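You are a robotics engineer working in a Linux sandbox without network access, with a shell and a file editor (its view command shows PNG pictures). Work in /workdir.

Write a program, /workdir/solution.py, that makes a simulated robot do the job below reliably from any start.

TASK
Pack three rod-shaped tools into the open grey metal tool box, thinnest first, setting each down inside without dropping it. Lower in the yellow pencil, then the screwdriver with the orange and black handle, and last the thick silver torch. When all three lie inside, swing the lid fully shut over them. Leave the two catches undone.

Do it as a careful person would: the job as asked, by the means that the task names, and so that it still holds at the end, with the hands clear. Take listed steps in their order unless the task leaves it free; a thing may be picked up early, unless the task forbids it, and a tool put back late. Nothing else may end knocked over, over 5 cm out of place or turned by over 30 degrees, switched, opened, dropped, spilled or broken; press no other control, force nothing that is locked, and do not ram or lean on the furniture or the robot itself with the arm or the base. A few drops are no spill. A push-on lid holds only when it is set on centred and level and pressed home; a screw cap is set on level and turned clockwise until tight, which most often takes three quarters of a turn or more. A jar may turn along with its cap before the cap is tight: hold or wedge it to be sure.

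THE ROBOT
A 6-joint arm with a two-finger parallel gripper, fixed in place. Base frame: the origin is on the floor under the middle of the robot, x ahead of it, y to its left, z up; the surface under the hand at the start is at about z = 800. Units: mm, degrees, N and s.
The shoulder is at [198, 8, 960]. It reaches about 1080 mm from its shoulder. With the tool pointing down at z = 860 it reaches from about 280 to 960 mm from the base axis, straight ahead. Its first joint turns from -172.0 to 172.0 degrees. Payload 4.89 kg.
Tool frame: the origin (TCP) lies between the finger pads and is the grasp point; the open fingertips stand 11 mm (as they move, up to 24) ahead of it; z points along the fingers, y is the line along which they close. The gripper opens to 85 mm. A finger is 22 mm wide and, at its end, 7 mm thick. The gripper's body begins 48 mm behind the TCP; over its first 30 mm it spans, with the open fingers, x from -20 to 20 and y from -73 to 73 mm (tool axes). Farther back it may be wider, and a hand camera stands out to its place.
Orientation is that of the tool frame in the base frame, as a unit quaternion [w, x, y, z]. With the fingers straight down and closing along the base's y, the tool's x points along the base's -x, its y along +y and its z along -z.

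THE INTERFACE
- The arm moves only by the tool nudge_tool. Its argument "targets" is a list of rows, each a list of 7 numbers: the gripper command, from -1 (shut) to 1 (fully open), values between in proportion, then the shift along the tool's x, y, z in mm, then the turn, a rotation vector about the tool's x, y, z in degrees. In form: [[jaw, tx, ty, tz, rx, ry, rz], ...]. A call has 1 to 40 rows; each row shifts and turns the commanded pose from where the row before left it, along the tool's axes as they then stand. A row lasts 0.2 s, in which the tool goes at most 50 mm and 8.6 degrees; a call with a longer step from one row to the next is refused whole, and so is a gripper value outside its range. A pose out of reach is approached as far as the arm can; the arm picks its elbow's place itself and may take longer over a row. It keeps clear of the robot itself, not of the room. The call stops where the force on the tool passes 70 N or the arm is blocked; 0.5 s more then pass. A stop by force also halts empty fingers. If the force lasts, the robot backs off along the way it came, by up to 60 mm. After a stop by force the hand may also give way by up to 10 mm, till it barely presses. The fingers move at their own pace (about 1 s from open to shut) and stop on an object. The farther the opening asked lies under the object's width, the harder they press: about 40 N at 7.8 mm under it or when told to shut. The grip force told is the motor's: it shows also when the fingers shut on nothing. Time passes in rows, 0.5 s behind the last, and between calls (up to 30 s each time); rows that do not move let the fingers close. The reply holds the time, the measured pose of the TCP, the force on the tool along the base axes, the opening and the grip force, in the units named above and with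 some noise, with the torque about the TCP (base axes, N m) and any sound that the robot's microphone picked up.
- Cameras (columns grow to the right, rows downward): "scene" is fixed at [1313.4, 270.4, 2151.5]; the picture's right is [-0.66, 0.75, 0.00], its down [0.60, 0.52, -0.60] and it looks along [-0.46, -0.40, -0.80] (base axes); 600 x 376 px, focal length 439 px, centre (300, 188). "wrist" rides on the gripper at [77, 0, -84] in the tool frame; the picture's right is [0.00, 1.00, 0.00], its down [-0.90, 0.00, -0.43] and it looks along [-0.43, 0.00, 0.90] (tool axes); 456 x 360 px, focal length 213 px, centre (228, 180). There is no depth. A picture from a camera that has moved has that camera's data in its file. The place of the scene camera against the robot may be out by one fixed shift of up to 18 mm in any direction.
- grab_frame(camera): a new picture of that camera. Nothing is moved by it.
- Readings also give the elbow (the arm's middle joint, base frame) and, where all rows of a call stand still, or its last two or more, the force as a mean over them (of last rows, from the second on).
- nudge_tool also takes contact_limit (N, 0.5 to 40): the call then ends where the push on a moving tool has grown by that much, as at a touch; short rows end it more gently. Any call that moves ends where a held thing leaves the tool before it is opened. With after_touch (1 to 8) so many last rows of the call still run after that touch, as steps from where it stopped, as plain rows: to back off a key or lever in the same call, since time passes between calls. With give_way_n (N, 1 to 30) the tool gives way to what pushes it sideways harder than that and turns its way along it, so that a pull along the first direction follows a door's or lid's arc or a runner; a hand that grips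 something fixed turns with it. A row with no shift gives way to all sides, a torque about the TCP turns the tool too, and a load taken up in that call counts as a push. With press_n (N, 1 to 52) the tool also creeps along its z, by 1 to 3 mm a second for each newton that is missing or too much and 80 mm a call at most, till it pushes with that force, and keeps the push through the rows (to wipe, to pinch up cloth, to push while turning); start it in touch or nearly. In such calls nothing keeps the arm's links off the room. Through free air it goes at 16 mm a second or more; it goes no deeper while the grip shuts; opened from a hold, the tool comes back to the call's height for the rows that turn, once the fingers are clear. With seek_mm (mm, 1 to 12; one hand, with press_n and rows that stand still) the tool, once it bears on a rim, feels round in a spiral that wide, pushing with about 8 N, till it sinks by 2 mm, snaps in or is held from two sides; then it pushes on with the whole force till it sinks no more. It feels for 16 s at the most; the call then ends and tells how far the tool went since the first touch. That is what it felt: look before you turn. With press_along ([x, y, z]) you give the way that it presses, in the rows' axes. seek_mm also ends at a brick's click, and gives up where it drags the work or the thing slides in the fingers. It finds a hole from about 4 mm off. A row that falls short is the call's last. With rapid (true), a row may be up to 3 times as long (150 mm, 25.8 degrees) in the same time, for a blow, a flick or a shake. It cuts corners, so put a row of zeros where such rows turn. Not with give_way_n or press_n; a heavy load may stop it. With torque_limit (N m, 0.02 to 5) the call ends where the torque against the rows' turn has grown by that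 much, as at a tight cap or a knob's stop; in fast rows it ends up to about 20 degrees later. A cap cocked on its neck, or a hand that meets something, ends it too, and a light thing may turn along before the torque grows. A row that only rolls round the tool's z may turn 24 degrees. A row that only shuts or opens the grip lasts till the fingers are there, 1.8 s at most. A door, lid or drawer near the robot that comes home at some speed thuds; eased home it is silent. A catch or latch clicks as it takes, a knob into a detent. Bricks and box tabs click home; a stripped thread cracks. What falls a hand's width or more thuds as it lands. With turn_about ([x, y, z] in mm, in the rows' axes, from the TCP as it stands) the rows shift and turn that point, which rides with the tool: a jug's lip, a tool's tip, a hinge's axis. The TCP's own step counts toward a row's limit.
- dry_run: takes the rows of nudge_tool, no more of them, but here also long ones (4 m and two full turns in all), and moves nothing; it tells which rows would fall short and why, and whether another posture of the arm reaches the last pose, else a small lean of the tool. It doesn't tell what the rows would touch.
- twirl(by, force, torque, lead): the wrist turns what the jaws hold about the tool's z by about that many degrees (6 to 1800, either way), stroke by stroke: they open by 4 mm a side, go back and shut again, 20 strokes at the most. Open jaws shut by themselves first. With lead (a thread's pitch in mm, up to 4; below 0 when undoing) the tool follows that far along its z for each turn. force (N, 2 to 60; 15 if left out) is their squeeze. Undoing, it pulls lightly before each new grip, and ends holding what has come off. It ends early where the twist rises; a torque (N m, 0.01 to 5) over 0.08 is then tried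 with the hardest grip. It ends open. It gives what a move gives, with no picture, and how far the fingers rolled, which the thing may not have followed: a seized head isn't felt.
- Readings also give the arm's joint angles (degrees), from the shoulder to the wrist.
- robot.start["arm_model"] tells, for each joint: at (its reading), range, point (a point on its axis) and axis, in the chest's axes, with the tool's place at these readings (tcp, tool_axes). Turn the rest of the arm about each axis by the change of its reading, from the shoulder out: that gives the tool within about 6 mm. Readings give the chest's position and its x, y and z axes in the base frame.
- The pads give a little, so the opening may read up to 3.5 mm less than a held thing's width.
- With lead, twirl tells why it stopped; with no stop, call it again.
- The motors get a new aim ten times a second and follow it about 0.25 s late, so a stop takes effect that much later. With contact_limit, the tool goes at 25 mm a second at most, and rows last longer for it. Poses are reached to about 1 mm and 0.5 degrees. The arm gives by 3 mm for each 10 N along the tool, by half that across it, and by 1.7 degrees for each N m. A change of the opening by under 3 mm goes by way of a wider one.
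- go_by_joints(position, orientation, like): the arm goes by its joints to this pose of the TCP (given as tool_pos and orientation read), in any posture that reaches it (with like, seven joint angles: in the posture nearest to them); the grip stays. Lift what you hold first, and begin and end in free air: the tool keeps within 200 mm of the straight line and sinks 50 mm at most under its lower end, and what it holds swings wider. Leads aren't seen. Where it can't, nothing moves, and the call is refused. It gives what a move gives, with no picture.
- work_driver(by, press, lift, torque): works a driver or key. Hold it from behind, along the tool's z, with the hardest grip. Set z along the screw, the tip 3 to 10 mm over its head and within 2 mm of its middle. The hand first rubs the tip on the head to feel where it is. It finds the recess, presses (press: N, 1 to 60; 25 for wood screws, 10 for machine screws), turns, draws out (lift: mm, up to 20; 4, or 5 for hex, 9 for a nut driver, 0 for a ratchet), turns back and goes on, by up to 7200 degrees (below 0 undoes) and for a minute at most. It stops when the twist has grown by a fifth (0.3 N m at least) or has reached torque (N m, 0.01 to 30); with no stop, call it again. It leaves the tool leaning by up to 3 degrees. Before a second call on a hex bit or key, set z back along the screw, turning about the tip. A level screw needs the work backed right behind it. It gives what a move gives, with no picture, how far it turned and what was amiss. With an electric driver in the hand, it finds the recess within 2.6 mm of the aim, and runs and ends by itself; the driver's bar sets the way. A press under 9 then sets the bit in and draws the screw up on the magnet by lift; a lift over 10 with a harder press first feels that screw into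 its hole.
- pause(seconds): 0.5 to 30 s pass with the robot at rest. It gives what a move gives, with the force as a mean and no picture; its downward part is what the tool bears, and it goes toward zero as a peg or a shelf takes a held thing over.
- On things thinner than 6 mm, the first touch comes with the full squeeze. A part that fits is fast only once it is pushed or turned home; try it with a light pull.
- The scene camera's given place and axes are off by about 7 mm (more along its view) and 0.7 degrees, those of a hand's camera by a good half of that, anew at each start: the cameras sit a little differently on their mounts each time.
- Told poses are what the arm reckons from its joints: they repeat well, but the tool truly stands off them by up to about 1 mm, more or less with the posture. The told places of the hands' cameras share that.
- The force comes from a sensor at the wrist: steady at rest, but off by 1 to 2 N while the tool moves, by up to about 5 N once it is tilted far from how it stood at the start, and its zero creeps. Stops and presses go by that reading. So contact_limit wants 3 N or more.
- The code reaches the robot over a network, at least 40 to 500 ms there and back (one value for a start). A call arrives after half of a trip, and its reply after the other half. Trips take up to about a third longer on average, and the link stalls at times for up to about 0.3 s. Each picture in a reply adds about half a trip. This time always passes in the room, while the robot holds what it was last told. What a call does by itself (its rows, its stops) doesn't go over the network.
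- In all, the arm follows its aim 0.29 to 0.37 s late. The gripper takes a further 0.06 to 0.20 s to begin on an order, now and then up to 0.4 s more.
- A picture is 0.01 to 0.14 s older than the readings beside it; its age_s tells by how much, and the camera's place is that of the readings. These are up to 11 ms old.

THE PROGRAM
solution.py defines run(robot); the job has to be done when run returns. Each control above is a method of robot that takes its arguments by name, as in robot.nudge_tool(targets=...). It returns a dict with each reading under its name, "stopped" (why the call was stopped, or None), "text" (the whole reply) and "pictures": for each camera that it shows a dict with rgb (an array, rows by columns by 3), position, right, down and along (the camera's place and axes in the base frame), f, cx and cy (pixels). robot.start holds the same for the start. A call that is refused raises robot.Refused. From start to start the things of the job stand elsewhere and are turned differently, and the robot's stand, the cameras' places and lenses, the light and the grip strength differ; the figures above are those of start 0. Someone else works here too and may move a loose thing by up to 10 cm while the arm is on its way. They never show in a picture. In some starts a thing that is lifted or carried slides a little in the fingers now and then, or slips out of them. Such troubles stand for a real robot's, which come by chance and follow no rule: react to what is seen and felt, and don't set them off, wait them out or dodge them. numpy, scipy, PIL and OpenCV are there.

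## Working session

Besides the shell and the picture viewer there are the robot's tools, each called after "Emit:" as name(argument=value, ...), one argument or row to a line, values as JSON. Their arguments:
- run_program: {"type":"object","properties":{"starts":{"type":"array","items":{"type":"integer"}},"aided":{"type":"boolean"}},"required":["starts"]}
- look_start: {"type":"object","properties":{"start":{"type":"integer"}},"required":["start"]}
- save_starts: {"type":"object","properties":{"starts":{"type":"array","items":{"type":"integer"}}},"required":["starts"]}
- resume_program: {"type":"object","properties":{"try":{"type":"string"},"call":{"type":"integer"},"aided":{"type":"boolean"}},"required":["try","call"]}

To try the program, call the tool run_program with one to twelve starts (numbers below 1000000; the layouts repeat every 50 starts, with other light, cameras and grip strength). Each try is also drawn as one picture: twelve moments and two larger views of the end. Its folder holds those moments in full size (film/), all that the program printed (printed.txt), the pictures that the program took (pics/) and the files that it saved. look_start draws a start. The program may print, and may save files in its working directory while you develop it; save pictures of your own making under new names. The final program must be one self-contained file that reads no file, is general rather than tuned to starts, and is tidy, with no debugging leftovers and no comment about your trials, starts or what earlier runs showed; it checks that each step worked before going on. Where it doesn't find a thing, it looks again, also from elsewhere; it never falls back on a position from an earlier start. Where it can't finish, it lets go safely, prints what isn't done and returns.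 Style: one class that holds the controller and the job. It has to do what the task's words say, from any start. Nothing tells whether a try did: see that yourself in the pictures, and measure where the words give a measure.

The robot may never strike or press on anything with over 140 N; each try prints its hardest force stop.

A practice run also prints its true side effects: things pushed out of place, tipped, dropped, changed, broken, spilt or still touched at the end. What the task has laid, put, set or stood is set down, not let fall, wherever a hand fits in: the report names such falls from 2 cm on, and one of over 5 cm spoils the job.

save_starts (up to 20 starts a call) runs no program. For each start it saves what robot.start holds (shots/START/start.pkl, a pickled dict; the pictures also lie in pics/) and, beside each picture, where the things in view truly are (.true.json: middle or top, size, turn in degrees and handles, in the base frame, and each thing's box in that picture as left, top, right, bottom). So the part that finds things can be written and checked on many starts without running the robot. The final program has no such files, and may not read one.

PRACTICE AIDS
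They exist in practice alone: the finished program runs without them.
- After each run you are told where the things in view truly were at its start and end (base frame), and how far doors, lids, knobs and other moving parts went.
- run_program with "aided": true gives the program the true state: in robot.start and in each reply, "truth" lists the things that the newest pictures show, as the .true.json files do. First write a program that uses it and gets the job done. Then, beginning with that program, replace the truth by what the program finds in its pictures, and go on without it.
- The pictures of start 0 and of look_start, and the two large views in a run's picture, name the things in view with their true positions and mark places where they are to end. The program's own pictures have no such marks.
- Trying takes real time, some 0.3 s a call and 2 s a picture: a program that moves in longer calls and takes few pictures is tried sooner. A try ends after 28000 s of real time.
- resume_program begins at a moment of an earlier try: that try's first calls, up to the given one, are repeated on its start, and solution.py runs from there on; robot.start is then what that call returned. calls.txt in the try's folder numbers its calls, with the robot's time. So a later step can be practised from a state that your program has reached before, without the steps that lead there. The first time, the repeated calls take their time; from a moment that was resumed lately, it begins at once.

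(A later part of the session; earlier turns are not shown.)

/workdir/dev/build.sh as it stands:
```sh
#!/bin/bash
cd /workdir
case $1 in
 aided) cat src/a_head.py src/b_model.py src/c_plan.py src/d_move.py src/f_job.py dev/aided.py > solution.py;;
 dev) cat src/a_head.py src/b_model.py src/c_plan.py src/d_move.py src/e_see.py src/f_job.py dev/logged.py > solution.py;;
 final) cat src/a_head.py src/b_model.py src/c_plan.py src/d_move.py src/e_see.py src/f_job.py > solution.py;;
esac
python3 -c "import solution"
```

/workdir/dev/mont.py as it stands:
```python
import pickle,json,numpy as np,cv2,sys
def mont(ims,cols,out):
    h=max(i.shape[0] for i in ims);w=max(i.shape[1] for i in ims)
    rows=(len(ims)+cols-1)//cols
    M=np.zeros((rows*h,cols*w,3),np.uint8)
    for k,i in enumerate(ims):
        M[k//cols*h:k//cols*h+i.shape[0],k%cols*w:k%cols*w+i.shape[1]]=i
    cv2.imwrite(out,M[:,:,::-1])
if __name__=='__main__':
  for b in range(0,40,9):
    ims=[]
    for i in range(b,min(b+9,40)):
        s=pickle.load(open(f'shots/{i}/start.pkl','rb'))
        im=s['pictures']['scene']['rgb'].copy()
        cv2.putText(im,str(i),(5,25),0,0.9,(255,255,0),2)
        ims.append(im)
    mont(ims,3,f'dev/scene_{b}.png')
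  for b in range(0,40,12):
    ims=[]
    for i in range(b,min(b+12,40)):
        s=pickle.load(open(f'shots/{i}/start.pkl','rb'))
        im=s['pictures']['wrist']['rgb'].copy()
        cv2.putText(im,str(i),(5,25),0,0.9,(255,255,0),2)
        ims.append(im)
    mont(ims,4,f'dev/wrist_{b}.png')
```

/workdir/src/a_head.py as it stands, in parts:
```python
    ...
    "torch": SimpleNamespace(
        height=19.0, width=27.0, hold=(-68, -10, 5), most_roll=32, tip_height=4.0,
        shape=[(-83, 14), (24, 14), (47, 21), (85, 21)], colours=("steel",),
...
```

```bash
cd /workdir; cat src/f_job.py dev/logged.py
```

```text
    # ------------------------------------------------------------------ looking around

    def view_from(self, route):
        """A list with a picture from the end of a route; empty if the arm did not get there."""
        if not route or not self.travel(route):
            return []
        self.set_gap(FULL_GAP)
        return [self.snap("wrist")]

    def survey(self):
        """Pictures of the whole bench, from the hand held high and from the fixed camera."""
        views = [self.snap("scene")]
        for posture in SURVEY if self.joints[0] < SURVEY[1][0] else SURVEY[::-1]:
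            views += self.view_from(self.route(np.array(posture, float), self.hand(self.gap)))
        return views + [self.snap("scene")]

    def views_of_box(self):
        """Pictures of the box from two sides."""
        marks = np.vstack([apply(self.box, grid((-BOX_X, BOX_X), (-BOX_Y, BOX_Y), (BOX_Z + 4,)).T),
                           apply(self.lid_pose(self.lid_angle), grid((LID_REACH,), (-BOX_Y, BOX_Y), (0,)).T)])
        marks[:, 2] = np.maximum(marks[:, 2], BENCH + BOX_Z + (self.lid_angle < LID_TIPS) * (LID_DEPTH + 4))
        return self.view_from(self.plan_look(marks, 380)) + self.view_from(self.plan_look(marks, 380, self.pose))

    def seek_box(self):
        """Find the box anywhere on the bench and calibrate the cameras on it. Returns the pictures."""
        views = []
        for _ in range(3):
            views = views[-2:] + self.survey()
            self.calibrate([view for view in views if view.on_hand])
            self.find_box(views)
            close = self.views_of_box()
            views += close
            self.fit_box(views, (8, 5, 3, 2, 2), calibrate=True)
            if close and self.box_support(close, self.lid_angle) > BOX_SEEN:
                return views
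        raise Stuck("the tool box was not found")

    def check_box(self):
        """Measure the box and its lid anew, in case they have moved. Returns the pictures."""
        views = self.views_of_box()
        if views:
            box, angle = self.box, self.lid_angle
            for reaches in ((3, 2), (14, 10, 7, 4, 2, 2)):
                self.lid_angle = max(LID_ANGLES, key=lambda a: self.box_support(views, a) + 0.03 * (a == angle))
                self.fit_box(views, reaches)
                if self.box_support(views, self.lid_angle) > BOX_SEEN:
                    return views
            self.box, self.lid_angle = box, angle
        return self.seek_box()

    def sightings(self, name, views):
        """Different places where a rod may lie in the pictures, the likeliest first."""
        found = sorted((self.find_rod(name, view) for view in views), key=lambda seen: -seen.match)
        places = [seen.pose[:3, 3] for seen in found]
        return [seen.pose for i, seen in enumerate(found) if seen.match > ROD_GLIMPSED
                and all(np.linalg.norm(places[i] - place) > 80 for place in places[:i])]

    def locate(self, name):
        """Find a rod by a close look: where it was last seen, or else wherever it may be."""
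        def guesses():
            if name in self.rods:
                yield self.rods[name]
            yield from self.sightings(name, self.survey())
            yield from (self.box @ shift(x, y, 10) @ turn(Z, 90) for x, y in HIDING_PLACES)

        best = None
        for guess in guesses():
            for unlike in (False, True):
                marks = apply(guess, np.array([(-95, 0, 0), (-45, 0, 0), (0, 30, 0), (0, -30, 0), (45, 0, 0), (95, 0, 0)]))
                views = self.view_from(self.plan_look(marks, 270, self.pose if unlike else None))
                seen = views and self.find_rod(name, views[0])
                if not seen or seen.match < ROD_GLIMPSED:
                    break
                if seen.match > ROD_SEEN and np.linalg.norm((seen.pose - guess)[:3, 3]) < 110:
                    self.rods[name] = seen.pose
                    return
                guess, best = seen.pose, seen if best is None or seen.match > best.match else best
        if best is None:
            raise Stuck(f"the {name} was not found")
        self.rods[name] = best.pose

    # ------------------------------------------------------------------ the job

    def is_inside(self, name):
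        return self.in_box(self.rods[name][:3, 3])

    def holds(self):
        return self.gap == 0 and self.opening > 3

    def pick_up(self, name, pick, careful):
        """Grip a rod and lift it, if it still lies where it was seen. Tells whether it is held."""
        spec = RODS[name]
        self.set_gap(min(self.gap, spec.width + GRASP_PLAY))
        if not self.travel(pick.route):
            return False
        self.set_gap(spec.width + GRASP_PLAY)
        pick.hover, pick.pose = self.pose, self.rods[name] @ self.pinch(name, *pick.grip)
        if careful and not self.still_there(name):
            return False
        self.move([pick.pose], step=12, contact_limit=10)
        if apart(self.pose, pick.pose)[0] < 4 and (not careful or self.still_there(name)):
            if spec.height < 5:
                self.move([shift(0, 0, -4) @ pick.pose], step=1, contact_limit=4)
                self.move([shift(0, 0, 1) @ self.pose])
            self.set_gap(0.0)
            if 0.5 * spec.width < self.opening < spec.width + 8:
                self.load = name, pick
                self.move([between(pick.pose, pick.hover, 4)[0]], step=8)
            if self.load and self.holds() and self.move([pick.hover], step=20):
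                return True
            self.let_go()
            self.set_gap(spec.width + GRASP_PLAY)
        self.move([pick.hover], step=20)
        return False

    def still_there(self, name):
        seen = self.find_rod(name, self.snap("wrist"), self.rods[name])
        return seen.match > ROD_LOST and self.offset(seen.pose, self.rods[name]) < 12

    def set_down(self, name, pose, hover, short):
        """Lower the held rod until it bears on the ground, let go and draw back.

        It is not let go if something stops it more than short before the pose. Tells whether it was.
        """
        way = unit(pose[:3, 3] - self.pose[:3, 3])
        self.move([pose, shift(0, 0, -3) @ pose], step=12, contact_limit=5 if RODS[name].height < 5 else 10)
        arrived = dot(pose[:3, 3] - self.pose[:3, 3], way) < short
        if arrived:
            self.move([shift(0, 0, 2.0) @ self.pose])
            self.set_gap(RODS[name].width + RELEASE_PLAY)
            self.load = None
        self.move([hover], step=15)
        return arrived

    def let_go(self):
        """Put a rod that is still in the fingers back where it was taken from."""
        if self.load and self.holds():
            name, pick = self.load
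            if apart(self.pose, pick.pose)[0] > apart(pick.hover, pick.pose)[0]:
                rod = self.rod_balls(name, np.linalg.inv(self.pinch(name, *pick.grip)))
                route = self.route(self.inverse(pick.hover), np.vstack([self.hand(self.opening), rod]))
                if not route or not self.travel(route, step=35):
                    return
            self.set_down(name, pick.pose, pick.hover, np.inf)
        self.load = None

    def lay_in(self, name, pick, short):
        """Carry the held rod over the box and set it down inside. Tells whether that was done."""
        placing = self.plan_placing(name, pick)
        if placing and self.travel(placing.route, step=35) and self.holds():
            if self.set_down(name, placing.pose, placing.hover, short):
                self.rods[name] = placing.rod
                return True
        if not self.holds():
            self.rods[name] = self.lying(name, *self.pose[:2, 3], 0)
        self.let_go()
        return False

    def pack(self, name):
        """Get one rod into the box and see that it lies there."""
        self.slots.pop(name, None)
        tried = []
        for attempt in range(8):
            self.locate(name)
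            if self.is_inside(name):
                return
            pick = self.plan_pick(name)
            if pick is None:
                raise Stuck(f"the {name} is out of reach")
            unmoved = any(self.offset(self.rods[name], pose) < 8 for pose in tried)
            tried.append(self.rods[name])
            if self.pick_up(name, pick, careful=not unmoved):
                laid = self.lay_in(name, pick, short=12 + 4 * attempt)
                if self.load:
                    break
                for view in self.check_box()[-2:]:
                    seen = self.find_rod(name, view, self.rods[name])
                    if laid and seen.match > ROD_GLIMPSED and self.in_box(seen.pose[:3, 3]):
                        self.rods[name] = seen.pose
                        return
        raise Stuck(f"the {name} could not be laid in the box")

    def swing_lid(self):
        """Take the lid along its arc and ease it home."""
        angles = np.r_[np.arange(self.lid_angle, 10, -2.5), np.arange(10, 4, -1), np.arange(4, -0.6, -0.5)]
        for _, style, option, *_ in self.lid_swings()[:12]:
            poses, gaps = (v[0] for v in self.swing_poses(angles, style, *option))
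            wide = gaps[0] if style == "fork" else gaps[0] + 20
            route = self.route(self.inverse(poses[0] @ shift(0, 0, -LID_APPROACH)), self.hand(max(wide, self.gap)))
            if route:
                break
        else:
            raise Stuck("the lid is out of reach")
        if not self.travel(route):
            return
        self.set_gap(wide)
        if self.move([poses[0]], step=10, contact_limit=8):
            if style != "fork":
                gaps = gaps - 5 * (np.ones_like(gaps) if style == "bar" else angles >= LID_TIPS)
                self.set_gap(gaps[0])
            reached = 0
            for _ in range(3):
                if reached < len(poses) - 1:
                    self.move(poses[reached + 1:], gaps=gaps[reached + 1:], contact_limit=25)
                    reached = np.argmin([apart(self.pose, pose)[0] for pose in poses])
            if angles[reached] < 2 and style != "bar":
                self.move([shift(0, 0, -4) @ poses[-1]], step=2, contact_limit=8)
            self.lid_angle = angles[reached] if angles[reached] > LID_TIPS else 0
        self.set_gap(max(self.gap, wide))
        self.move([self.pose @ shift(0, 0, -LID_APPROACH)], step=12)

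    def shut_lid(self):
        for _ in range(4):
            if self.lid_angle > LID_TIPS:
                self.swing_lid()
            self.check_box()
            if self.lid_angle == 0:
                return
        raise Stuck("the lid did not shut")

    def do_job(self):
        steps = [f"{name} into the box" for name in RODS] + ["shut the lid"]
        try:
            views = self.seek_box()
            for name in RODS:
                self.rods.update((name, pose) for pose in self.sightings(name, views)[:1])
            self.reserve_slots()
            for name in RODS:
                self.pack(name)
                steps.pop(0)
            self.shut_lid()
            print("The three tools lie in the box and its lid is shut.")
        except (Stuck, self.robot.Refused) as trouble:
            print(f"Stopped: {trouble}. Not done: {', '.join(steps)}.")
            self.let_go()


def run(robot):
    ToolPacker(robot).do_job()


import pickle, time, sys
class Logged:
    def __init__(s, robot):
        s.r = robot; s.start = robot.start; s.Refused = robot.Refused; s.t = 0; s.n = 0
    def nudge_tool(s, **kw):
        o = s.r.nudge_tool(**kw); s.t = o['time_s']; s.n += 1; s.last = o
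        extra = [l for l in o['text'].split('\n') if 'heard' in l]
        who = next(f for f in (sys._getframe(k).f_code.co_name for k in (2, 3, 4)) if f not in ('move', 'travel'))
        s.log(f"  #{s.n} {who} rows{len(kw['targets'])} lim{kw.get('contact_limit')} -> {np.round(o['tool_pos'],1)} F{np.round(o['force'],1)} gap{o['finger_gap']} {(o['stopped'] or '')[:60]} {extra or ''}",
              bool(extra or (o['stopped'] and 'changed by' not in o['stopped'])))
        return o
    def grab_frame(s, **kw):
        s.n += 1; s.frame = s.r.grab_frame(**kw); return s.frame
    def log(s, text, loud=False):
        open('log.txt', 'a').write(f'{s.t:6.1f} {text}\n')
        if loud: print(f'{s.t:.0f} {text}'[:200])

NAMES = {'pencil': 'pencil', 'screwdriver': 'cross screwdriver', 'torch': 'torch'}
class Watched(ToolPacker):
    shots = []; doing = None; truth = {}
    def snap(s, camera):
        v = super().snap(camera); o = s.robot.frame
        s.truth = v.truth = {t['name']: t for t in o.get('truth', [])}; v.k = len(s.shots)
        tag = '/'.join(sys._getframe(k).f_code.co_name for k in (2, 1))
        s.shots.append(dict(pic=o['pictures'][camera], truth=v.truth, camera=camera, tool=s.pose, joints=s.joints, gap=s.gap, opening=s.opening, tag=tag, doing=s.doing, box=s.box, mounts=s.mounts.copy(), lid=s.lid_angle, rods=dict(s.rods)))
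        return v
    def pack(s, name):
        s.doing = name; super().pack(name); s.doing = None
    def boxlog(s, what, views):
        e = ''
        if 'tool box lid' in s.truth:
            L = s.truth['tool box lid']; a = np.degrees(np.arctan2(L['axis'][1], L['axis'][0])) - 90
            a += 0.5 * ((s.truth['tool box']['yaw'] - a + 90) % 180 - 90)
            d = np.linalg.inv(shift(*s.truth['tool box']['centre'][:2], BENCH) @ turn(Z, a)) @ s.box
            e = f"err {d[:2,3].round(1)} {np.degrees(np.arctan2(d[1,0],d[0,0])):.1f} true lid {L['now']}"
        s.robot.log(f'{what} {s.box[:2,3].round(1)} lid {s.lid_angle} support {s.box_support(views[-2:], s.lid_angle):.2f} {e}'); return views
    def seek_box(s): return s.boxlog('seek_box', super().seek_box())
    def check_box(s): return s.boxlog('check_box', super().check_box())
    def find_rod(s, name, view, expected=None):
        f = super().find_rod(name, view, expected); t = view.truth.get(NAMES[name]); e = ''
        if t: e = f"err {s.offset(f.pose, shift(*t['centre'][:2], f.pose[2,3]) @ turn(Z, t['yaw'])):.0f} z{t['centre'][2]:.0f}"
        s.robot.log(f"find {name} shot{view.k} {sys._getframe(1).f_code.co_name} m{f.match:.2f} {f.pose[:2,3].round()} " + ('' if expected is None else f'off {s.offset(f.pose, expected):.0f} ') + e); return f
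    def plan_pick(s, name):
        p = super().plan_pick(name)
        s.robot.log(f'pick {name} ' + (f'{p.grip.round()} {p.place.round()} c{p.cost:.0f}' if p else 'none')); return p
    def pick_up(s, name, *a, **k):
        ok = super().pick_up(name, *a, **k)
        if not ok: s.robot.log(f'PICK FAILED {name}', True)
        return ok
    def lay_in(s, name, *a, **k):
        ok = super().lay_in(name, *a, **k)
        if not ok: s.robot.log(f'LAY FAILED {name}', True)
        return ok
    def set_down(s, name, pose, hover, short):
        s.snap('wrist'); t = s.truth.get(NAMES[name])
        if t:
            ex = s.pose @ np.linalg.inv(s.pinch(name, *s.load[1].grip)); d = (np.array(t['centre']) - ex[:3,3]) @ ex[:3,:3]
            s.robot.log(f"inhand {name} err {d.round()} yaw {(t['yaw'] - np.degrees(np.arctan2(ex[1,0], ex[0,0])) + 90) % 180 - 90:.0f}", np.linalg.norm(d) > 8)
        return super().set_down(name, pose, hover, short)
    def plan_placing(s, name, pick):
        p = super().plan_placing(name, pick)
        s.robot.log(f'place ' + (f'{p.place.round()} {p.pose[:3,3].round(1)} settle{p.settle:.0f} c{p.cost:.0f}' if p else 'none')); return p
    def lid_swings(s):
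        w = super().lid_swings()
        s.robot.log(f'swing {w[0][1]} {w[0][2][:,0]}' if w else 'no swing'); return w

def run(robot):
    t0 = time.time()
    try:
        Watched(Logged(robot)).do_job()
    finally:
        pickle.dump(Watched.shots, open('shots.pkl', 'wb')); print(f'real {time.time()-t0:.0f}s')
```

Emit:
run_program(
  starts=[6,5,9],
  aided=true,
)

```text
start 6: the program ran to its end; ended at 285 s after 90 calls; force stops 0; side effects: none; picture: runs/013_start6/film.png
truly, at the start (base frame, mm): pencil middle [452.0, 296.0, 804.0], turned -32.0 degrees; tool box middle [630.0, -52.0, 866.0], turned -67.0 degrees; cross screwdriver middle [423.0, -375.0, 815.0], turned 49.0 degrees; torch middle [378.0, 677.0, 822.0], turned -119.0 degrees; tool box lid middle [694.0, -198.0, 1025.0], turned to 105.0 degrees (shut 0.0, open 105.0)
truly, at the end (base frame, mm): tool box middle [630.0, -52.0, 866.0], turned -67.0 degrees; tool box lid middle [628.0, -47.0, 962.0], turned to -0.0 degrees (shut 0.0, open 105.0); right tool box catch middle [477.0, 25.0, 891.0], turned to 80.0 degrees (shut 0.0, open 80.0); left tool box catch middle [679.0, 112.0, 891.0], turned to 80.0 degrees (shut 0.0, open 80.0)
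truly, parts that move: tool box lid turns from 0 (shut) to 105 (open) degrees: 105 at the start, -0 to 105 on the way, -0 at the end; left tool box catch turns from 0 (shut) to 80 (open) degrees: 80 at the start, 80 to 80 on the way, 80 at the end; right tool box catch turns from 0 (shut) to 80 (open) degrees: 80 at the start, 80 to 80 on the way, 80 at the end; gauge plunger slides from 0 (shut) to 40 (open) mm: -0 at the start, -0 to -0 on the way, -0 at the end; gauge clear key slides from 0 (shut) to 2 (open) mm: -0 at the start, -0 to -0 on the way, -0 at the end; scale on key slides from 0 (shut) to 2 (open) mm: -0 at the start, -0 to -0 on the way, -0 at the end
The three tools lie in the box and its lid is shut.
real 201s

start 5: the program ran to its end; ended at 328 s after 101 calls; force stops 0; side effects: none; picture: runs/013_start5/film.png
truly, at the start (base frame, mm): pencil middle [578.0, 436.0, 804.0], turned -124.0 degrees; tool box middle [712.0, 263.0, 866.0], turned 148.0 degrees; cross screwdriver middle [943.0, -47.0, 815.0], turned -50.0 degrees; torch middle [445.0, 503.0, 822.0], turned -27.0 degrees; tool box lid middle [577.0, 348.0, 1025.0], turned to 105.0 degrees (shut 0.0, open 105.0)
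truly, at the end (base frame, mm): tool box middle [712.0, 263.0, 866.0], turned 148.0 degrees; tool box lid middle [717.0, 261.0, 962.0], turned to -0.0 degrees (shut 0.0, open 105.0); left tool box catch middle [764.0, 101.0, 891.0], turned to 80.0 degrees (shut 0.0, open 80.0); right tool box catch middle [881.0, 287.0, 891.0], turned to 80.0 degrees (shut 0.0, open 80.0)
truly, parts that move: tool box lid turns from 0 (shut) to 105 (open) degrees: 105 at the start, -0 to 105 on the way, -0 at the end; left tool box catch turns from 0 (shut) to 80 (open) degrees: 80 at the start, 80 to 80 on the way, 80 at the end; right tool box catch turns from 0 (shut) to 80 (open) degrees: 80 at the start, 80 to 80 on the way, 80 at the end; gauge plunger slides from 0 (shut) to 40 (open) mm: -0 at the start, -0 to -0 on the way, -0 at the end; meter on key slides from 0 (shut) to 2 (open) mm: -0 at the start, -0 to -0 on the way, -0 at the end
214 PICK FAILED torch
The three tools lie in the box and its lid is shut.
real 234s

start 9: the program ran to its end; ended at 296 s after 91 calls; force stops 0; side effects: none; picture: runs/013_start9/film.png
truly, at the start (base frame, mm): pencil middle [563.0, 103.0, 804.0], turned 103.0 degrees; tool box middle [844.0, -351.0, 866.0], turned -30.0 degrees; cross screwdriver middle [589.0, -733.0, 815.0], turned 70.0 degrees; torch middle [670.0, 79.0, 822.0], turned 102.0 degrees; tool box lid middle [982.0, -432.0, 1025.0], turned to 105.0 degrees (shut 0.0, open 105.0)
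truly, at the end (base frame, mm): tool box middle [844.0, -351.0, 866.0], turned -30.0 degrees; tool box lid middle [840.0, -349.0, 962.0], turned to -0.0 degrees (shut 0.0, open 105.0); left tool box catch middle [787.0, -190.0, 891.0], turned to 80.0 degrees (shut 0.0, open 80.0); right tool box catch middle [676.0, -380.0, 891.0], turned to 80.0 degrees (shut 0.0, open 80.0)
truly, parts that move: tool box lid turns from 0 (shut) to 105 (open) degrees: 105 at the start, -0 to 105 on the way, -0 at the end; left tool box catch turns from 0 (shut) to 80 (open) degrees: 80 at the start, 80 to 80 on the way, 80 at the end; right tool box catch turns from 0 (shut) to 80 (open) degrees: 80 at the start, 80 to 80 on the way, 80 at the end; gauge plunger slides from 0 (shut) to 40 (open) mm: -0 at the start, -0 to -0 on the way, -0 at the end; meter on key slides from 0 (shut) to 2 (open) mm: -0 at the start, -0 to -0 on the way, -0 at the end; gauge on key slides from 0 (shut) to 2 (open) mm: -0 at the start, -0 to -0 on the way, -0 at the end
The three tools lie in the box and its lid is shut.
real 204s
```

```bash
cd /workdir; cat runs/013_start5/log.txt | cut -c1-170
```

```text
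   3.0   #2 nudge_tool rows10 limNone -> [ 324.  -296.7 1406.4] F[-0.1  0.3 -0.2] gap85.3  
   6.0   #4 nudge_tool rows9 limNone -> [ 455.    40.3 1407.6] F[-0.9  0.   0.8] gap85.3  
   8.9   #6 nudge_tool rows9 limNone -> [ 259.8  342.2 1407. ] F[-0.3 -0.1  0. ] gap85.3  
  22.7   #9 nudge_tool rows16 limNone -> [ 614.2  321.6 1281.2] F[-0.5  0.2  1. ] gap85.3  
  29.1   #11 nudge_tool rows26 limNone -> [ 676.7  259.2 1285.8] F[-0.6  0.1 -0.2] gap85.3  
  29.1 seek_box [711.  263.2] lid 105.0 support 0.67 err [1.  0.4] -0.2 true lid 105.0
  29.1 find pencil shot0 <genexpr> m0.51 [578. 436.] err 1 z804
  29.1 find pencil shot1 <genexpr> m0.21 [977. -70.] err 704 z804
  29.1 find pencil shot2 <genexpr> m0.21 [557. 407.] err 194 z804
  29.1 find pencil shot3 <genexpr> m0.51 [573. 432.] err 6 z804
  29.1 find pencil shot4 <genexpr> m0.52 [578. 436.] err 1 z804
  29.1 find pencil shot5 <genexpr> m0.23 [ 603. 1009.] err 581 z804
  29.1 find pencil shot6 <genexpr> m0.22 [629. 703.] err 317 z804
  29.1 find screwdriver shot0 <genexpr> m0.93 [941. -42.] err 8 z815
  29.1 find screwdriver shot1 <genexpr> m0.24 [906. -57.] err 158 z815
  29.1 find screwdriver shot2 <genexpr> m0.84 [935. -44.] err 10 z815
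  29.1 find screwdriver shot3 <genexpr> m0.79 [934. -44.] err 13 z815
  29.1 find screwdriver shot4 <genexpr> m0.93 [941. -42.] err 8 z815
  29.1 find screwdriver shot5 <genexpr> m0.25 [754. 599.] err 825 z815
  29.1 find screwdriver shot6 <genexpr> m0.85 [938. -43.] err 7 z815
  29.1 find torch shot0 <genexpr> m0.88 [448. 499.] err 12 z822
  29.1 find torch shot1 <genexpr> m0.32 [1174. -343.] err 1193 z822
  29.1 find torch shot2 <genexpr> m0.80 [455. 506.] err 11 z822
  29.1 find torch shot3 <genexpr> m0.93 [441. 508.] err 10 z822
  29.1 find torch shot4 <genexpr> m0.88 [448. 499.] err 13 z822
  29.1 find torch shot5 <genexpr> m0.44 [390. 530.] err 63 z822
  29.1 find torch shot6 <genexpr> m0.50 [1194.  -85.] err 954 z822
  53.4   #13 nudge_tool rows24 limNone -> [523.3 499.1 970.3] F[0.6 0.6 1.3] gap85.3  
  53.4 find pencil shot7 locate m0.85 [575. 435.] err 4 z804
  53.4 pick pencil [62.  7. 33.  1.] [ 54.  86. 252.   1.  -0.] c54
  59.7   #15 nudge_tool rows1 limNone -> [523.2 498.9 970.6] F[-0.1  0.   1.3] gap32.3  
  67.3   #16 nudge_tool rows34 limNone -> [445.1 349.8 925.6] F[-0.6  0.8  0.6] gap32.3  
  67.3 find pencil shot8 still_there m0.89 [575. 434.] off 1 err 3 z804
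  74.2   #18 nudge_tool rows11 lim10 -> [529.7 371.  828.9] F[-1.1  0.6  0.6] gap32.3  
  74.2 find pencil shot9 still_there m0.87 [575. 434.] off 1 err 4 z804
  76.8   #20 nudge_tool rows5 lim4 -> [529.6 371.2 827.5] F[-0.8  0.6  0.9] gap32.3 stopped in row 5: the force on the tool changed by as much a 
  77.8   #21 nudge_tool rows1 limNone -> [529.7 371.1 828.6] F[-0.3  0.5  0.2] gap32.3  
  79.4   #22 nudge_tool rows1 limNone -> [529.7 371.1 828.6] F[-0.5  1.   0.2] gap6.1  
  81.2   #23 nudge_tool rows5 limNone -> [508.5 367.3 852.3] F[-0.7  1.  -0.1] gap6.1  
  83.0   #24 nudge_tool rows5 limNone -> [444.5 348.8 925.7] F[-0.2  1.1 -0.1] gap6.1  
  83.0 place [ 58.  90. 260.  16.  -0.] [671.9 271.  831. ] settle0 c16
  93.4   #25 nudge_tool rows40 limNone -> [ 752.8  290.6 1127.5] F[-0.2  0.4  0.2] gap5.4  
  96.2   #26 nudge_tool rows10 limNone -> [ 672.3  270.9 1023.2] F[-0.1 -0.6 -0.1] gap5.4  
  96.2 inhand pencil err [-2.  0. -0.] yaw -1
 105.6   #28 nudge_tool rows18 lim5 -> [672.  270.8 830.5] F[ 0.1 -0.3  0.7] gap5.4 stopped in row 18: the force on the tool changed by as much  
 106.5   #29 nudge_tool rows1 limNone -> [672.1 270.5 832.7] F[ 0.1 -0.2 -0.1] gap5.4  
 107.9   #30 nudge_tool rows1 limNone -> [672.1 270.5 832.7] F[ 0.  -0.4 -0.3] gap22.1  
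 111.3   #31 nudge_tool rows13 limNone -> [ 670.5  271.9 1023.4] F[-0.3 -0.3 -1.1] gap22.1  
 115.2   #32 nudge_tool rows15 limNone -> [ 613.5  320.9 1281.7] F[0.4 0.2 0.2] gap22.1  
 117.2   #33 nudge_tool rows1 limNone -> [ 613.3  321.1 1282. ] F[0.1 0.4 0.2] gap85.3  
 123.6   #35 nudge_tool rows26 limNone -> [ 676.4  259.6 1286.2] F[-0.4  0.2  0.4] gap85.3  
 123.6 check_box [711.2 263.2] lid 105 support 0.68 err [0.8 0.3] -0.3 true lid 105.0
 123.6 find pencil shot11 pack m0.74 [612. 219.] off 2 err 2 z807
 128.6   #37 nudge_tool rows15 limNone -> [901.  -89.7 989.4] F[-0.3 -0.1  0.4] gap85.3  
 128.6 find screwdriver shot13 locate m0.93 [942. -48.] err 1 z815
 128.6 pick screwdriver [-47.   0.  -6.   1.] [14. 84. 67. -2.  0.] c6
 133.9   #39 nudge_tool rows1 limNone -> [901.1 -89.2 989.5] F[-0.4  0.4  0.4] gap55.1  
 137.1   #40 nudge_tool rows12 limNone -> [ 9.017e+02 -7.000e-01  9.580e+02] F[-0.6 -0.2  1. ] gap55.1  
 137.1 find screwdriver shot14 still_there m0.91 [938. -43.] off 7 err 6 z815
 144.2   #42 nudge_tool rows11 lim10 -> [910.9 -10.8 826.7] F[-0.5  0.   0.9] gap55.1  
 144.2 find screwdriver shot15 still_there m0.54 [937. -41.] off 9 err 9 z815
 146.8   #44 nudge_tool rows1 limNone -> [910.9 -10.8 826.9] F[-0.2  0.5  0.5] gap33.3  
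 148.6   #45 nudge_tool rows5 limNone -> [908.6  -8.  860.6] F[-0.3 -0.1 -0.6] gap33.3  
 150.4   #46 nudge_tool rows5 limNone -> [ 9.019e+02 -6.000e-01  9.580e+02] F[-0.2  0.  -0.2] gap33.3  
 150.4 place [14. 85. 67. -2.  0.] [694.2 226.7 830.7] settle0 c3
 155.7   #47 nudge_tool rows19 limNone -> [ 692.9  225.6 1013. ] F[-0.1  0.2 -0.1] gap33.3  
 155.7 inhand screwdriver err [-1.  1.  0.] yaw -0
 164.3   #49 nudge_tool rows17 lim10 -> [694.5 226.3 830. ] F[-1.6 -0.2  8.2] gap33.3  
 165.3   #50 nudge_tool rows1 limNone -> [694.5 226.3 830. ] F[-0.5 -0.1  4.2] gap33.3  
 166.7   #51 nudge_tool rows1 limNone -> [694.7 225.8 828.9] F[-0.5 -0.4  0.7] gap45.2  
 170.0   #52 nudge_tool rows13 limNone -> [ 694.2  227.  1012.6] F[-0.1  0.1  0.2] gap45.2  
 179.0   #53 nudge_tool rows40 limNone -> [ 623.7  316.7 1264.4] F[-0.2  0.   0.9] gap45.2  
 180.4   #54 nudge_tool rows3 limNone -> [ 614.2  320.5 1281.7] F[ 0.1 -0.4  1.2] gap45.2  
 181.9   #55 nudge_tool rows1 limNone -> [ 614.1  320.6 1281.7] F[-0.1 -0.2  1.3] gap85.3  
 188.4   #57 nudge_tool rows26 limNone -> [ 677.8  260.3 1286.1] F[-0.4  0.4  1. ] gap85.3  
 188.4 check_box [711.1 263.1] lid 105 support 0.68 err [0.8 0.4] -0.3 true lid 105.0
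 188.4 find screwdriver shot17 pack m0.81 [655. 199.] off 0 err 1 z818
 192.9   #59 nudge_tool rows12 limNone -> [500.3 518.7 994.2] F[-0.1  0.4  0.6] gap85.3  
 192.9 find torch shot19 locate m0.86 [467. 562.] err 7 z821
 192.9 pick torch [-12.  -0.   0.   0.] [ -6. -90.  42.  -0.   0.] c2
 198.8   #61 nudge_tool rows1 limNone -> [500.4 518.4 994.5] F[-0.1  0.2  0.5] gap51.3  
 204.2   #62 nudge_tool rows23 limNone -> [414.6 591.9 948.5] F[ 0.  -0.3  0.3] gap51.3  
 204.2 find torch shot20 still_there m0.64 [462. 562.] off 10 err 9 z821
 211.1   #64 nudge_tool rows11 lim10 -> [455.8 565.4 827.7] F[-0.3  0.1  0.9] gap51.3  
 211.1 find torch shot21 still_there m0.14 [468. 559.] off 4 err 10 z821
 214.3   #66 nudge_tool rows7 limNone -> [414.1 591.9 948.7] F[-0.4  0.2  0.5] gap51.3  
 214.3 PICK FAILED torch
 215.8   #67 nudge_tool rows3 limNone -> [413.6 593.3 993.6] F[-0.1  0.4  1.2] gap51.3  
 217.5   #68 nudge_tool rows1 limNone -> [413.7 593.2 993.5] F[-0.4  0.4  1. ] gap85.3  
 217.5 find torch shot22 locate m0.62 [476. 556.] err 168 z821
 217.5 pick torch [-10.  -0.   7.   1.] [ -1. -92. 224.  -0.   0.] c3
 223.0   #70 nudge_tool rows1 limNone -> [413.7 593.2 993.5] F[-0.4  0.2  1. ] gap51.3  
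 224.1   #71 nudge_tool rows2 limNone -> [431.1 583.1 943.8] F[-0.9  0.5  1.3] gap51.3  
 224.1 find torch shot23 still_there m0.52 [479. 557.] off 4 err 171 z821
 231.0   #73 nudge_tool rows11 lim10 -> [483.7 552.6 829.5] F[-0.9  0.1  0.6] gap51.3  
 231.0 find torch shot24 still_there m0.24 [472. 557.] off 4 err 164 z821
 233.6   #75 nudge_tool rows1 limNone -> [483.7 552.8 829.8] F[-0.8  0.2  1.4] gap29.6  
 235.2   #76 nudge_tool rows4 limNone -> [470.5 561.1 856.9] F[ 0.   0.7 -1.7] gap29.6  
 237.0   #77 nudge_tool rows5 limNone -> [431.  582.5 943.7] F[ 0.1  0.4 -1.5] gap29.6  
 237.0 place [ -1. -93. 224.   0.   0.] [752.9 339.4 832.1] settle0 c1
 246.9   #78 nudge_tool rows31 limNone -> [ 753.6  340.3 1012.6] F[-0.5  0.5 -1.4] gap29.6  
 246.9 inhand torch err [ 8. -2.  0.] yaw -2
 255.7   #80 nudge_tool rows17 lim10 -> [752.1 340.  833. ] F[-0.7  0.4  0.8] gap29.6 stopped in row 17: the force on the tool changed by as much  
 256.6   #81 nudge_tool rows1 limNone -> [752.2 339.9 834.1] F[-0.6  0.  -2. ] gap29.6  
 258.0   #82 nudge_tool rows1 limNone -> [751.9 339.4 834.7] F[-0.3  0.2  0. ] gap41.5  
 261.2   #83 nudge_tool rows12 limNone -> [ 752.9  339.8 1009.6] F[-0.4  0.3  0. ] gap41.5  
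 266.1   #84 nudge_tool rows20 limNone -> [ 613.9  322.2 1283.3] F[-0.4 -0.1  1. ] gap41.5  
 267.9   #85 nudge_tool rows1 limNone -> [ 614.1  322.2 1282.3] F[-0.1  0.   0.8] gap85.3  
 274.3   #87 nudge_tool rows26 limNone -> [ 677.3  259.2 1286.4] F[-0.2  0.5  0.6] gap85.3  
 274.3 check_box [711.3 263. ] lid 105 support 0.68 err [0.6 0.3] -0.3 true lid 105.0
 274.3 find torch shot26 pack m0.60 [759. 342.] off 3 err 171 z824
 274.3 swing fork [-55.   0.  45.  15.   1.]
 284.9   #89 nudge_tool rows14 limNone -> [ 515.   304.8 1173.8] F[-0.6  0.3  1.5] gap85.3  
 286.0   #90 nudge_tool rows1 limNone -> [ 515.1  304.8 1173.6] F[-0.4  0.4  1.1] gap76.5  
 289.0   #91 nudge_tool rows6 lim8 -> [ 535.1  309.5 1122.4] F[-0.8  0.2  1. ] gap76.5  
 303.3   #92 nudge_tool rows40 lim25 -> [752.8 170.5 985. ] F[-0.1 -0.4 -4.2] gap76.8  
 306.6   #93 nudge_tool rows13 lim25 -> [756.8 168.8 957.9] F[ 1.6 -0.3 -4. ] gap76.8  
 308.0   #94 nudge_tool rows3 lim8 -> [755.5 169.4 954.4] F[-1.4  0.7 -0.8] gap76.5  
 309.8   #95 nudge_tool rows5 limNone -> [780.  137.5 992. ] F[-1.5  0.3 -1.5] gap76.5  
 318.7   #96 nudge_tool rows40 limNone -> [ 689.2  273.8 1249.4] F[0.2 0.4 1. ] gap76.5  
 319.7   #97 nudge_tool rows1 limNone -> [ 685.8  277.2 1258.4] F[-0.2  0.1  0.5] gap76.5  
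 320.9   #98 nudge_tool rows1 limNone -> [ 685.8  277.1 1258.4] F[-0.1 -0.1  0.5] gap85.3  
 327.5   #100 nudge_tool rows27 limNone -> [ 747.4  169.1 1255.1] F[-0.5  0.8  0.1] gap85.3  
 327.5 check_box [713.1 261.9] lid 0 support 0.50 err [-1.5  0.3] -0.3 true lid -0.0
```

View /workdir/runs/013_start5/film.png

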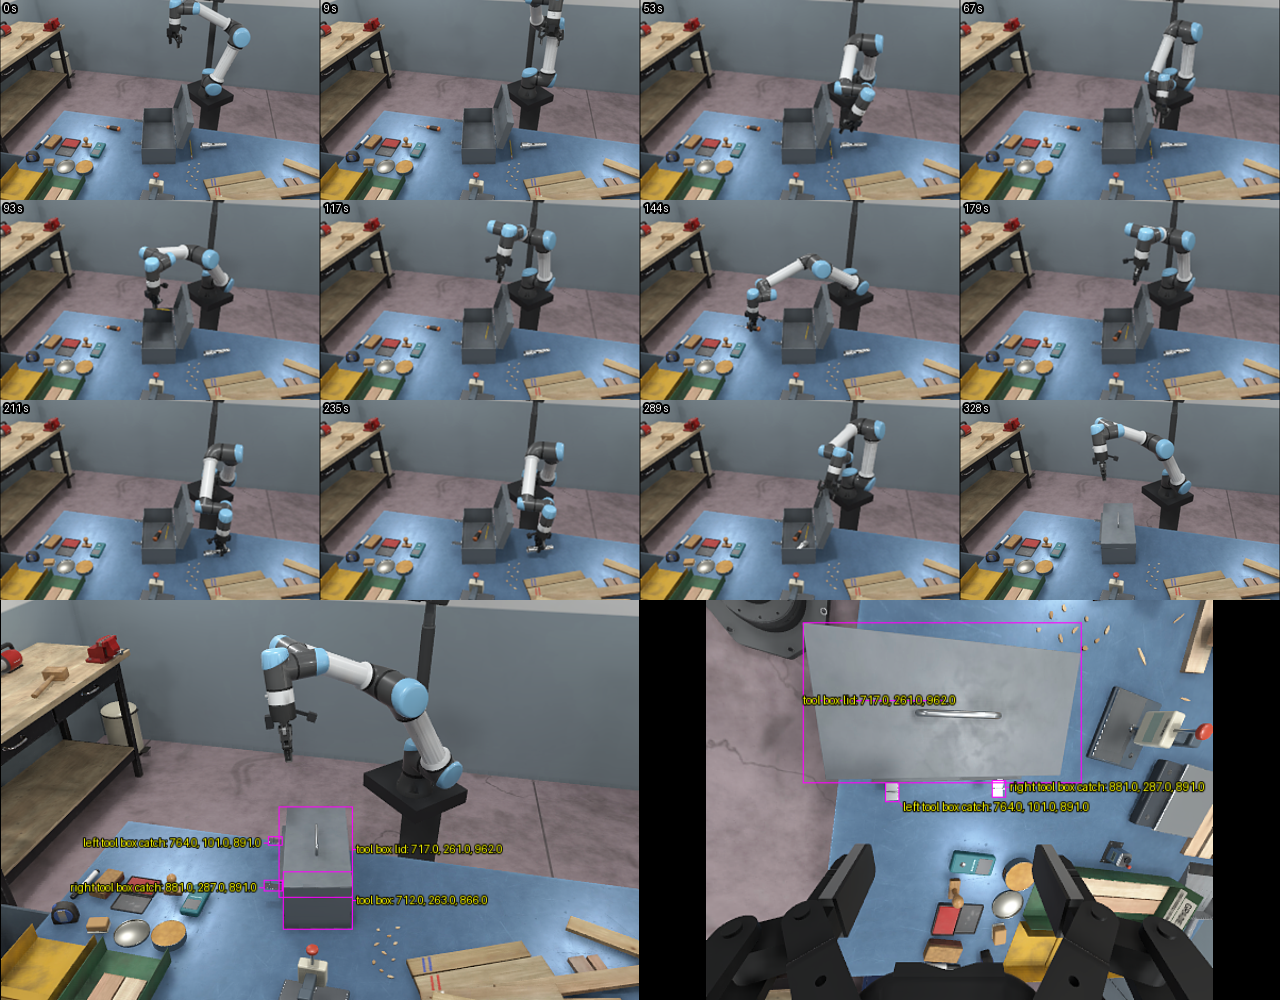

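```bash
cd /workdir; cat dev/view.py dev/see.py; cd dev; python3 view.py 013_start5 19 20 21 22 23 24
```

```text
import pickle,sys,cv2
from mont import mont
def show(items,cols=4,out='/workdir/dev/v.png'):
    ims=[]
    for r,k in items:
        s=pickle.load(open(f'/workdir/runs/{r}/shots.pkl','rb'))[k]; im=s['pic']['rgb'].copy()
        cv2.putText(im,f'{r[4:]} {k}',(3,15),0,0.5,(255,255,0),1); ims.append(im)
    mont(ims,cols,out)
if __name__=='__main__':
    r=sys.argv[1]; show([(r,int(k)) for k in sys.argv[2:]])
import sys,time,pickle,glob; sys.path.insert(0,'/workdir/dev')
exec(''.join(open(f'/workdir/src/{n}.py').read() for n in ['a_head','b_model','c_plan','d_move','e_see']))
from mont import mont
cv2.setNumThreads(1)
NAMES = {'pencil': 'pencil', 'screwdriver': 'cross screwdriver', 'torch': 'torch'}
def packer():
    P=ToolPacker.__new__(ToolPacker); P.mounts=np.zeros((2,6)); P.likely_mounts=np.zeros((2,6)); P.box=None; P.lid_angle=105.; P.rods={}; P.slots={}; P.gap=85; P.load=np.empty((0,4)); return P
def mkview(P,s):
    P.robot=SimpleNamespace(grab_frame=lambda camera:{'pictures':{camera:s['pic']}}); P.pose=s['tool']; P.opening=s['opening']
    v=P.snap(s['camera']); v.rgb=s['pic']['rgb']; return v
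def shots(r): return pickle.load(open(f'/workdir/runs/{r}/shots.pkl','rb'))
def truebox(t):
    L=t['tool box lid']; ax=L['axis']; a=np.degrees(np.arctan2(ax[1],ax[0]))-90
    a+=0.5*((t['tool box']['yaw']-a+90)%180-90)
    return shift(*t['tool box']['centre'][:2],BENCH)@turn(Z,a)
def boxerr(P,T):
    d=np.linalg.inv(T)@P.box; return np.r_[d[:2,3],np.degrees(np.arctan2(d[1,0],d[0,0]))].round(1)
def drawbox(P,v,k=2):
    im=cv2.resize(v.rgb,None,fx=k,fy=k,interpolation=cv2.INTER_CUBIC); m=cv2.resize(np.uint8(np.isnan(v.logs[...,0])),None,fx=k,fy=k); im[m>0,0]=90
    seen,found,across,st=P.edge_matches(v,P.lid_angle,2); px=P.project(v,apply(P.box,P.box_edges(P.lid_angle)[0]))[seen]
    for p,w in zip(px,st): cv2.circle(im,tuple(np.int32(np.round((p+.5)*k-.5))),1,(int(255*(1-w)),int(255*w),0),-1)
    return im
RUNS=sorted(r.split('/')[-2] for r in glob.glob('/workdir/runs/*/shots.pkl'))
def setup(r,fit=True):
    S=shots(r); P=packer(); P.calibrate([mkview(P,s) for s in S[1:4]]); V=[mkview(P,s) for s in S[:7]]
    T=truebox(next(s['truth'] for s in S if 'tool box lid' in s['truth'] and 'tool box' in s['truth']))
    if fit: P.box=T; P.fit_box(V[1:7],(8,5,3,2,2),True)
    return S,P,V,T
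```

```bash
cd /workdir; grep -v '#' runs/013_start6/log.txt | grep -v genexpr | cut -c1-150;  grep -v '#' runs/013_start9/log.txt | grep -v genexpr | cut -c1-150
```

```text
  27.7 seek_box [629.3 -52.8] lid 105.0 support 0.67 err [ 0.5 -0.9] 0.0 true lid 105.0
  50.2 find pencil shot7 locate m0.85 [452. 295.] err 1 z804
  50.2 pick pencil [ 6. -0.  3.  1.] [  9. 124. 141.  -4.   0.] c12
  59.1 find pencil shot8 still_there m0.81 [452. 295.] off 1 err 2 z804
  66.2 find pencil shot9 still_there m0.66 [452. 295.] off 0 err 1 z804
  75.3 place [  8. 122. 141.  -5.   0.] [744.2  -5.3 828.9] settle0 c10
  81.4 inhand pencil err [-1.  0. -0.] yaw -0
 110.0 check_box [629.4 -52.5] lid 105 support 0.67 err [ 0.3 -0.7] -0.0 true lid 105.0
 110.0 find pencil shot11 pack m0.68 [747. -11.] off 3 err 2 z807
 117.2 find screwdriver shot13 locate m0.93 [ 422. -376.] err 1 z815
 117.2 pick screwdriver [-48.  -0.  -0.   0.] [-14.  76. 126.  -0.   0.] c2
 126.3 find screwdriver shot14 still_there m0.80 [ 424. -375.] off 2 err 2 z815
 133.6 find screwdriver shot15 still_there m0.66 [ 423. -376.] off 1 err 1 z815
 139.9 place [-15.  79. 126.  -0.   0.] [671.5 -48.6 829.6] settle0 c2
 149.1 inhand screwdriver err [ 1. -0. -1.] yaw 0
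 174.3 check_box [629.4 -52.5] lid 105 support 0.68 err [ 0.2 -0.8] 0.1 true lid 105.0
 174.3 find screwdriver shot17 pack m0.79 [695.  -9.] off 2 err 2 z818
 180.8 find torch shot19 locate m0.95 [377. 678.] err 1 z822
 180.8 pick torch [-10.   0.  -0.   0.] [   2. -112.  139.   -0.    0.] c0
 189.7 find torch shot20 still_there m0.78 [378. 678.] off 1 err 1 z822
 196.7 find torch shot21 still_there m0.45 [378. 680.] off 3 err 3 z822
 203.0 place [   3. -112.  139.   -0.    0.] [ 524.5 -108.8  830.9] settle0 c0
 211.2 inhand torch err [1. 0. 3.] yaw 0
 236.1 check_box [629.3 -52.5] lid 105 support 0.69 err [ 0.2 -0.9] 0.0 true lid 105.0
 236.1 find torch shot23 pack m0.73 [526. -99.] off 2 err 3 z825
 236.1 swing fork [  0. -30.  45.   0.   1.]
 284.4 check_box [629.2 -50.1] lid 0 support 0.54 err [-2.1  0. ] 0.0 true lid -0.0
  31.5 seek_box [ 844.7 -350.9] lid 105.0 support 0.75 err [0.6 0.4] -0.1 true lid 105.0
  55.0 find pencil shot7 locate m0.85 [564. 104.] err 2 z804
  55.0 pick pencil [ 8. -0.  7.  1.] [-29. -99. 301.  -3.  -0.] c7
  66.0 find pencil shot8 still_there m0.84 [562. 104.] off 1 err 2 z804
  73.1 find pencil shot9 still_there m0.91 [563. 104.] off 1 err 1 z804
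  82.4 place [ -29. -100.  301.   -3.   -0.] [ 770.  -433.4  829.7] settle0 c4
  90.9 inhand pencil err [0. 0. 0.] yaw 1
 118.8 check_box [ 844.5 -351. ] lid 105 support 0.76 err [0.4 0.3] -0.1 true lid 105.0
 118.8 find pencil shot11 pack m0.69 [ 768. -423.] off 1 err 2 z807
 124.2 find screwdriver shot13 locate m0.85 [ 589. -734.] err 1 z815
 124.2 pick screwdriver [-47.  -1.  13.   1.] [ 21. -84. 295.  -0.   0.] c6
 132.3 find screwdriver shot14 still_there m0.91 [ 589. -734.] off 1 err 1 z815
 139.6 find screwdriver shot15 still_there m0.64 [ 588. -736.] off 3 err 3 z815
 147.2 place [ 21. -84. 295.  -0.   0.] [ 824.2 -390.2  831.7] settle0 c1
 154.7 inhand screwdriver err [ 1. -0. -1.] yaw -1
 181.9 check_box [ 844.8 -351.1] lid 105 support 0.76 err [0.7 0.3] -0.1 true lid 105.0
 181.9 find screwdriver shot17 pack m0.78 [ 820. -435.] off 2 err 4 z818
 186.7 find torch shot19 locate m0.88 [673.  79.] err 6 z822
 186.7 pick torch [-10.   0.  -0.   0.] [ -3. 111. 318.   0.   0.] c1
 195.7 find torch shot20 still_there m0.80 [673.  76.] off 2 err 6 z822
 203.0 find torch shot21 still_there m0.25 [674.  78.] off 4 err 4 z822
 209.7 place [ -2. 112. 319.  -0.   0.] [ 896.9 -244.7  831. ] settle0 c0
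 218.5 inhand torch err [2. 1. 4.] yaw 0
 244.2 check_box [ 844.8 -351.1] lid 105 support 0.75 err [0.7 0.3] -0.1 true lid 105.0
 244.2 find torch shot23 pack m0.78 [ 800. -412.] off 205 err 203 z825
 244.2 swing lip [  0. -70.  35.   0.   1.]
 295.5 check_box [ 843.3 -350.2] lid 0 support 0.62 err [-1.   0.3] -0.1 true lid -0.0
```

View /workdir/dev/v.png

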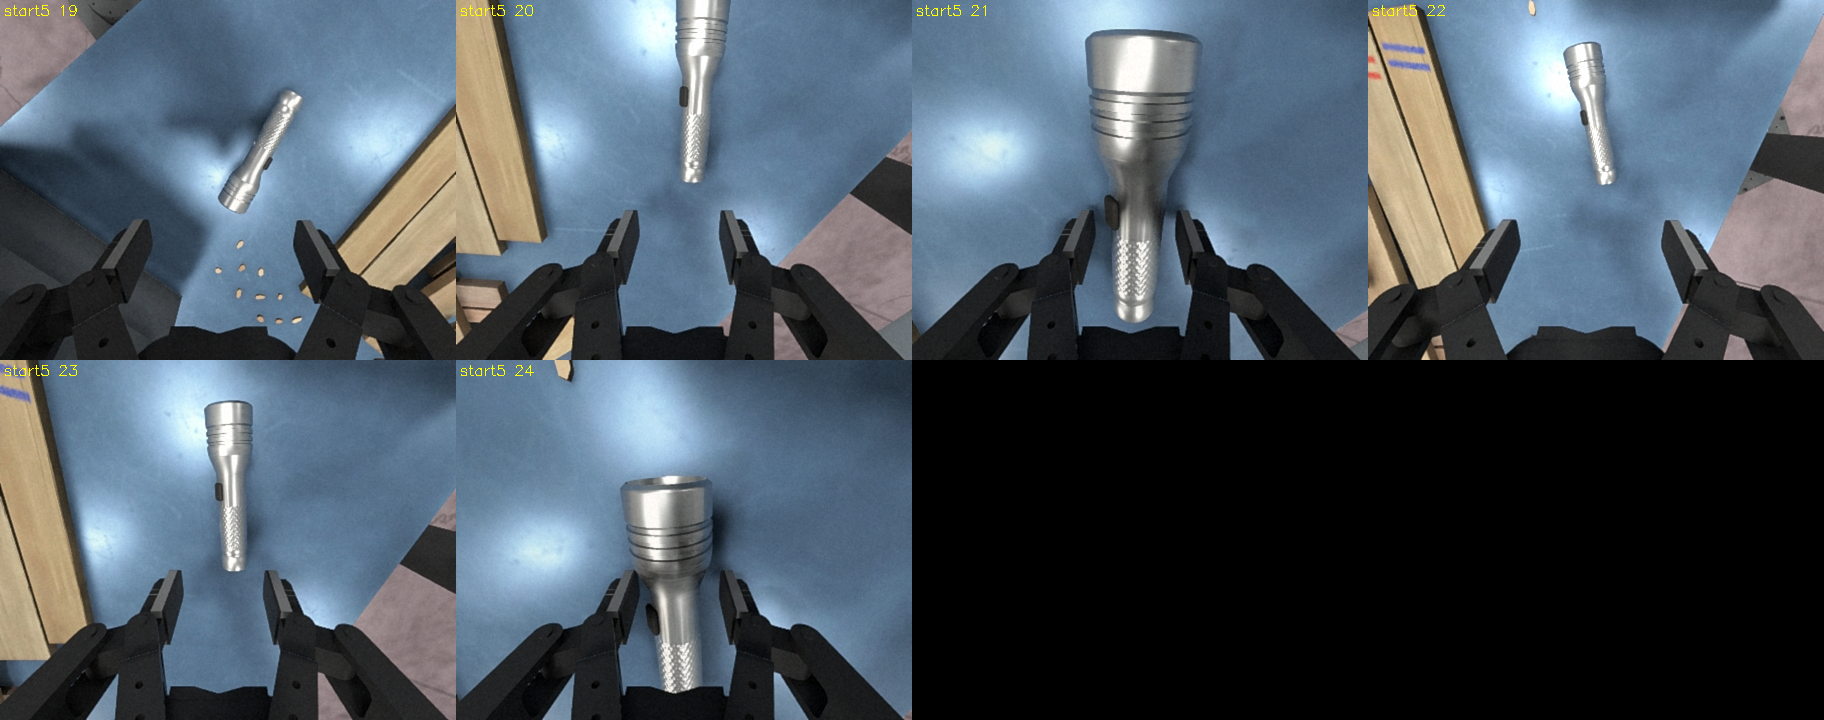

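```bash
cd /workdir; sed -i 's/hold=(-68, -10, 5), most_roll=32/hold=(-68, -20, 5), most_roll=32/' src/a_head.py; dev/build.sh dev
```

```text
(no output)
```

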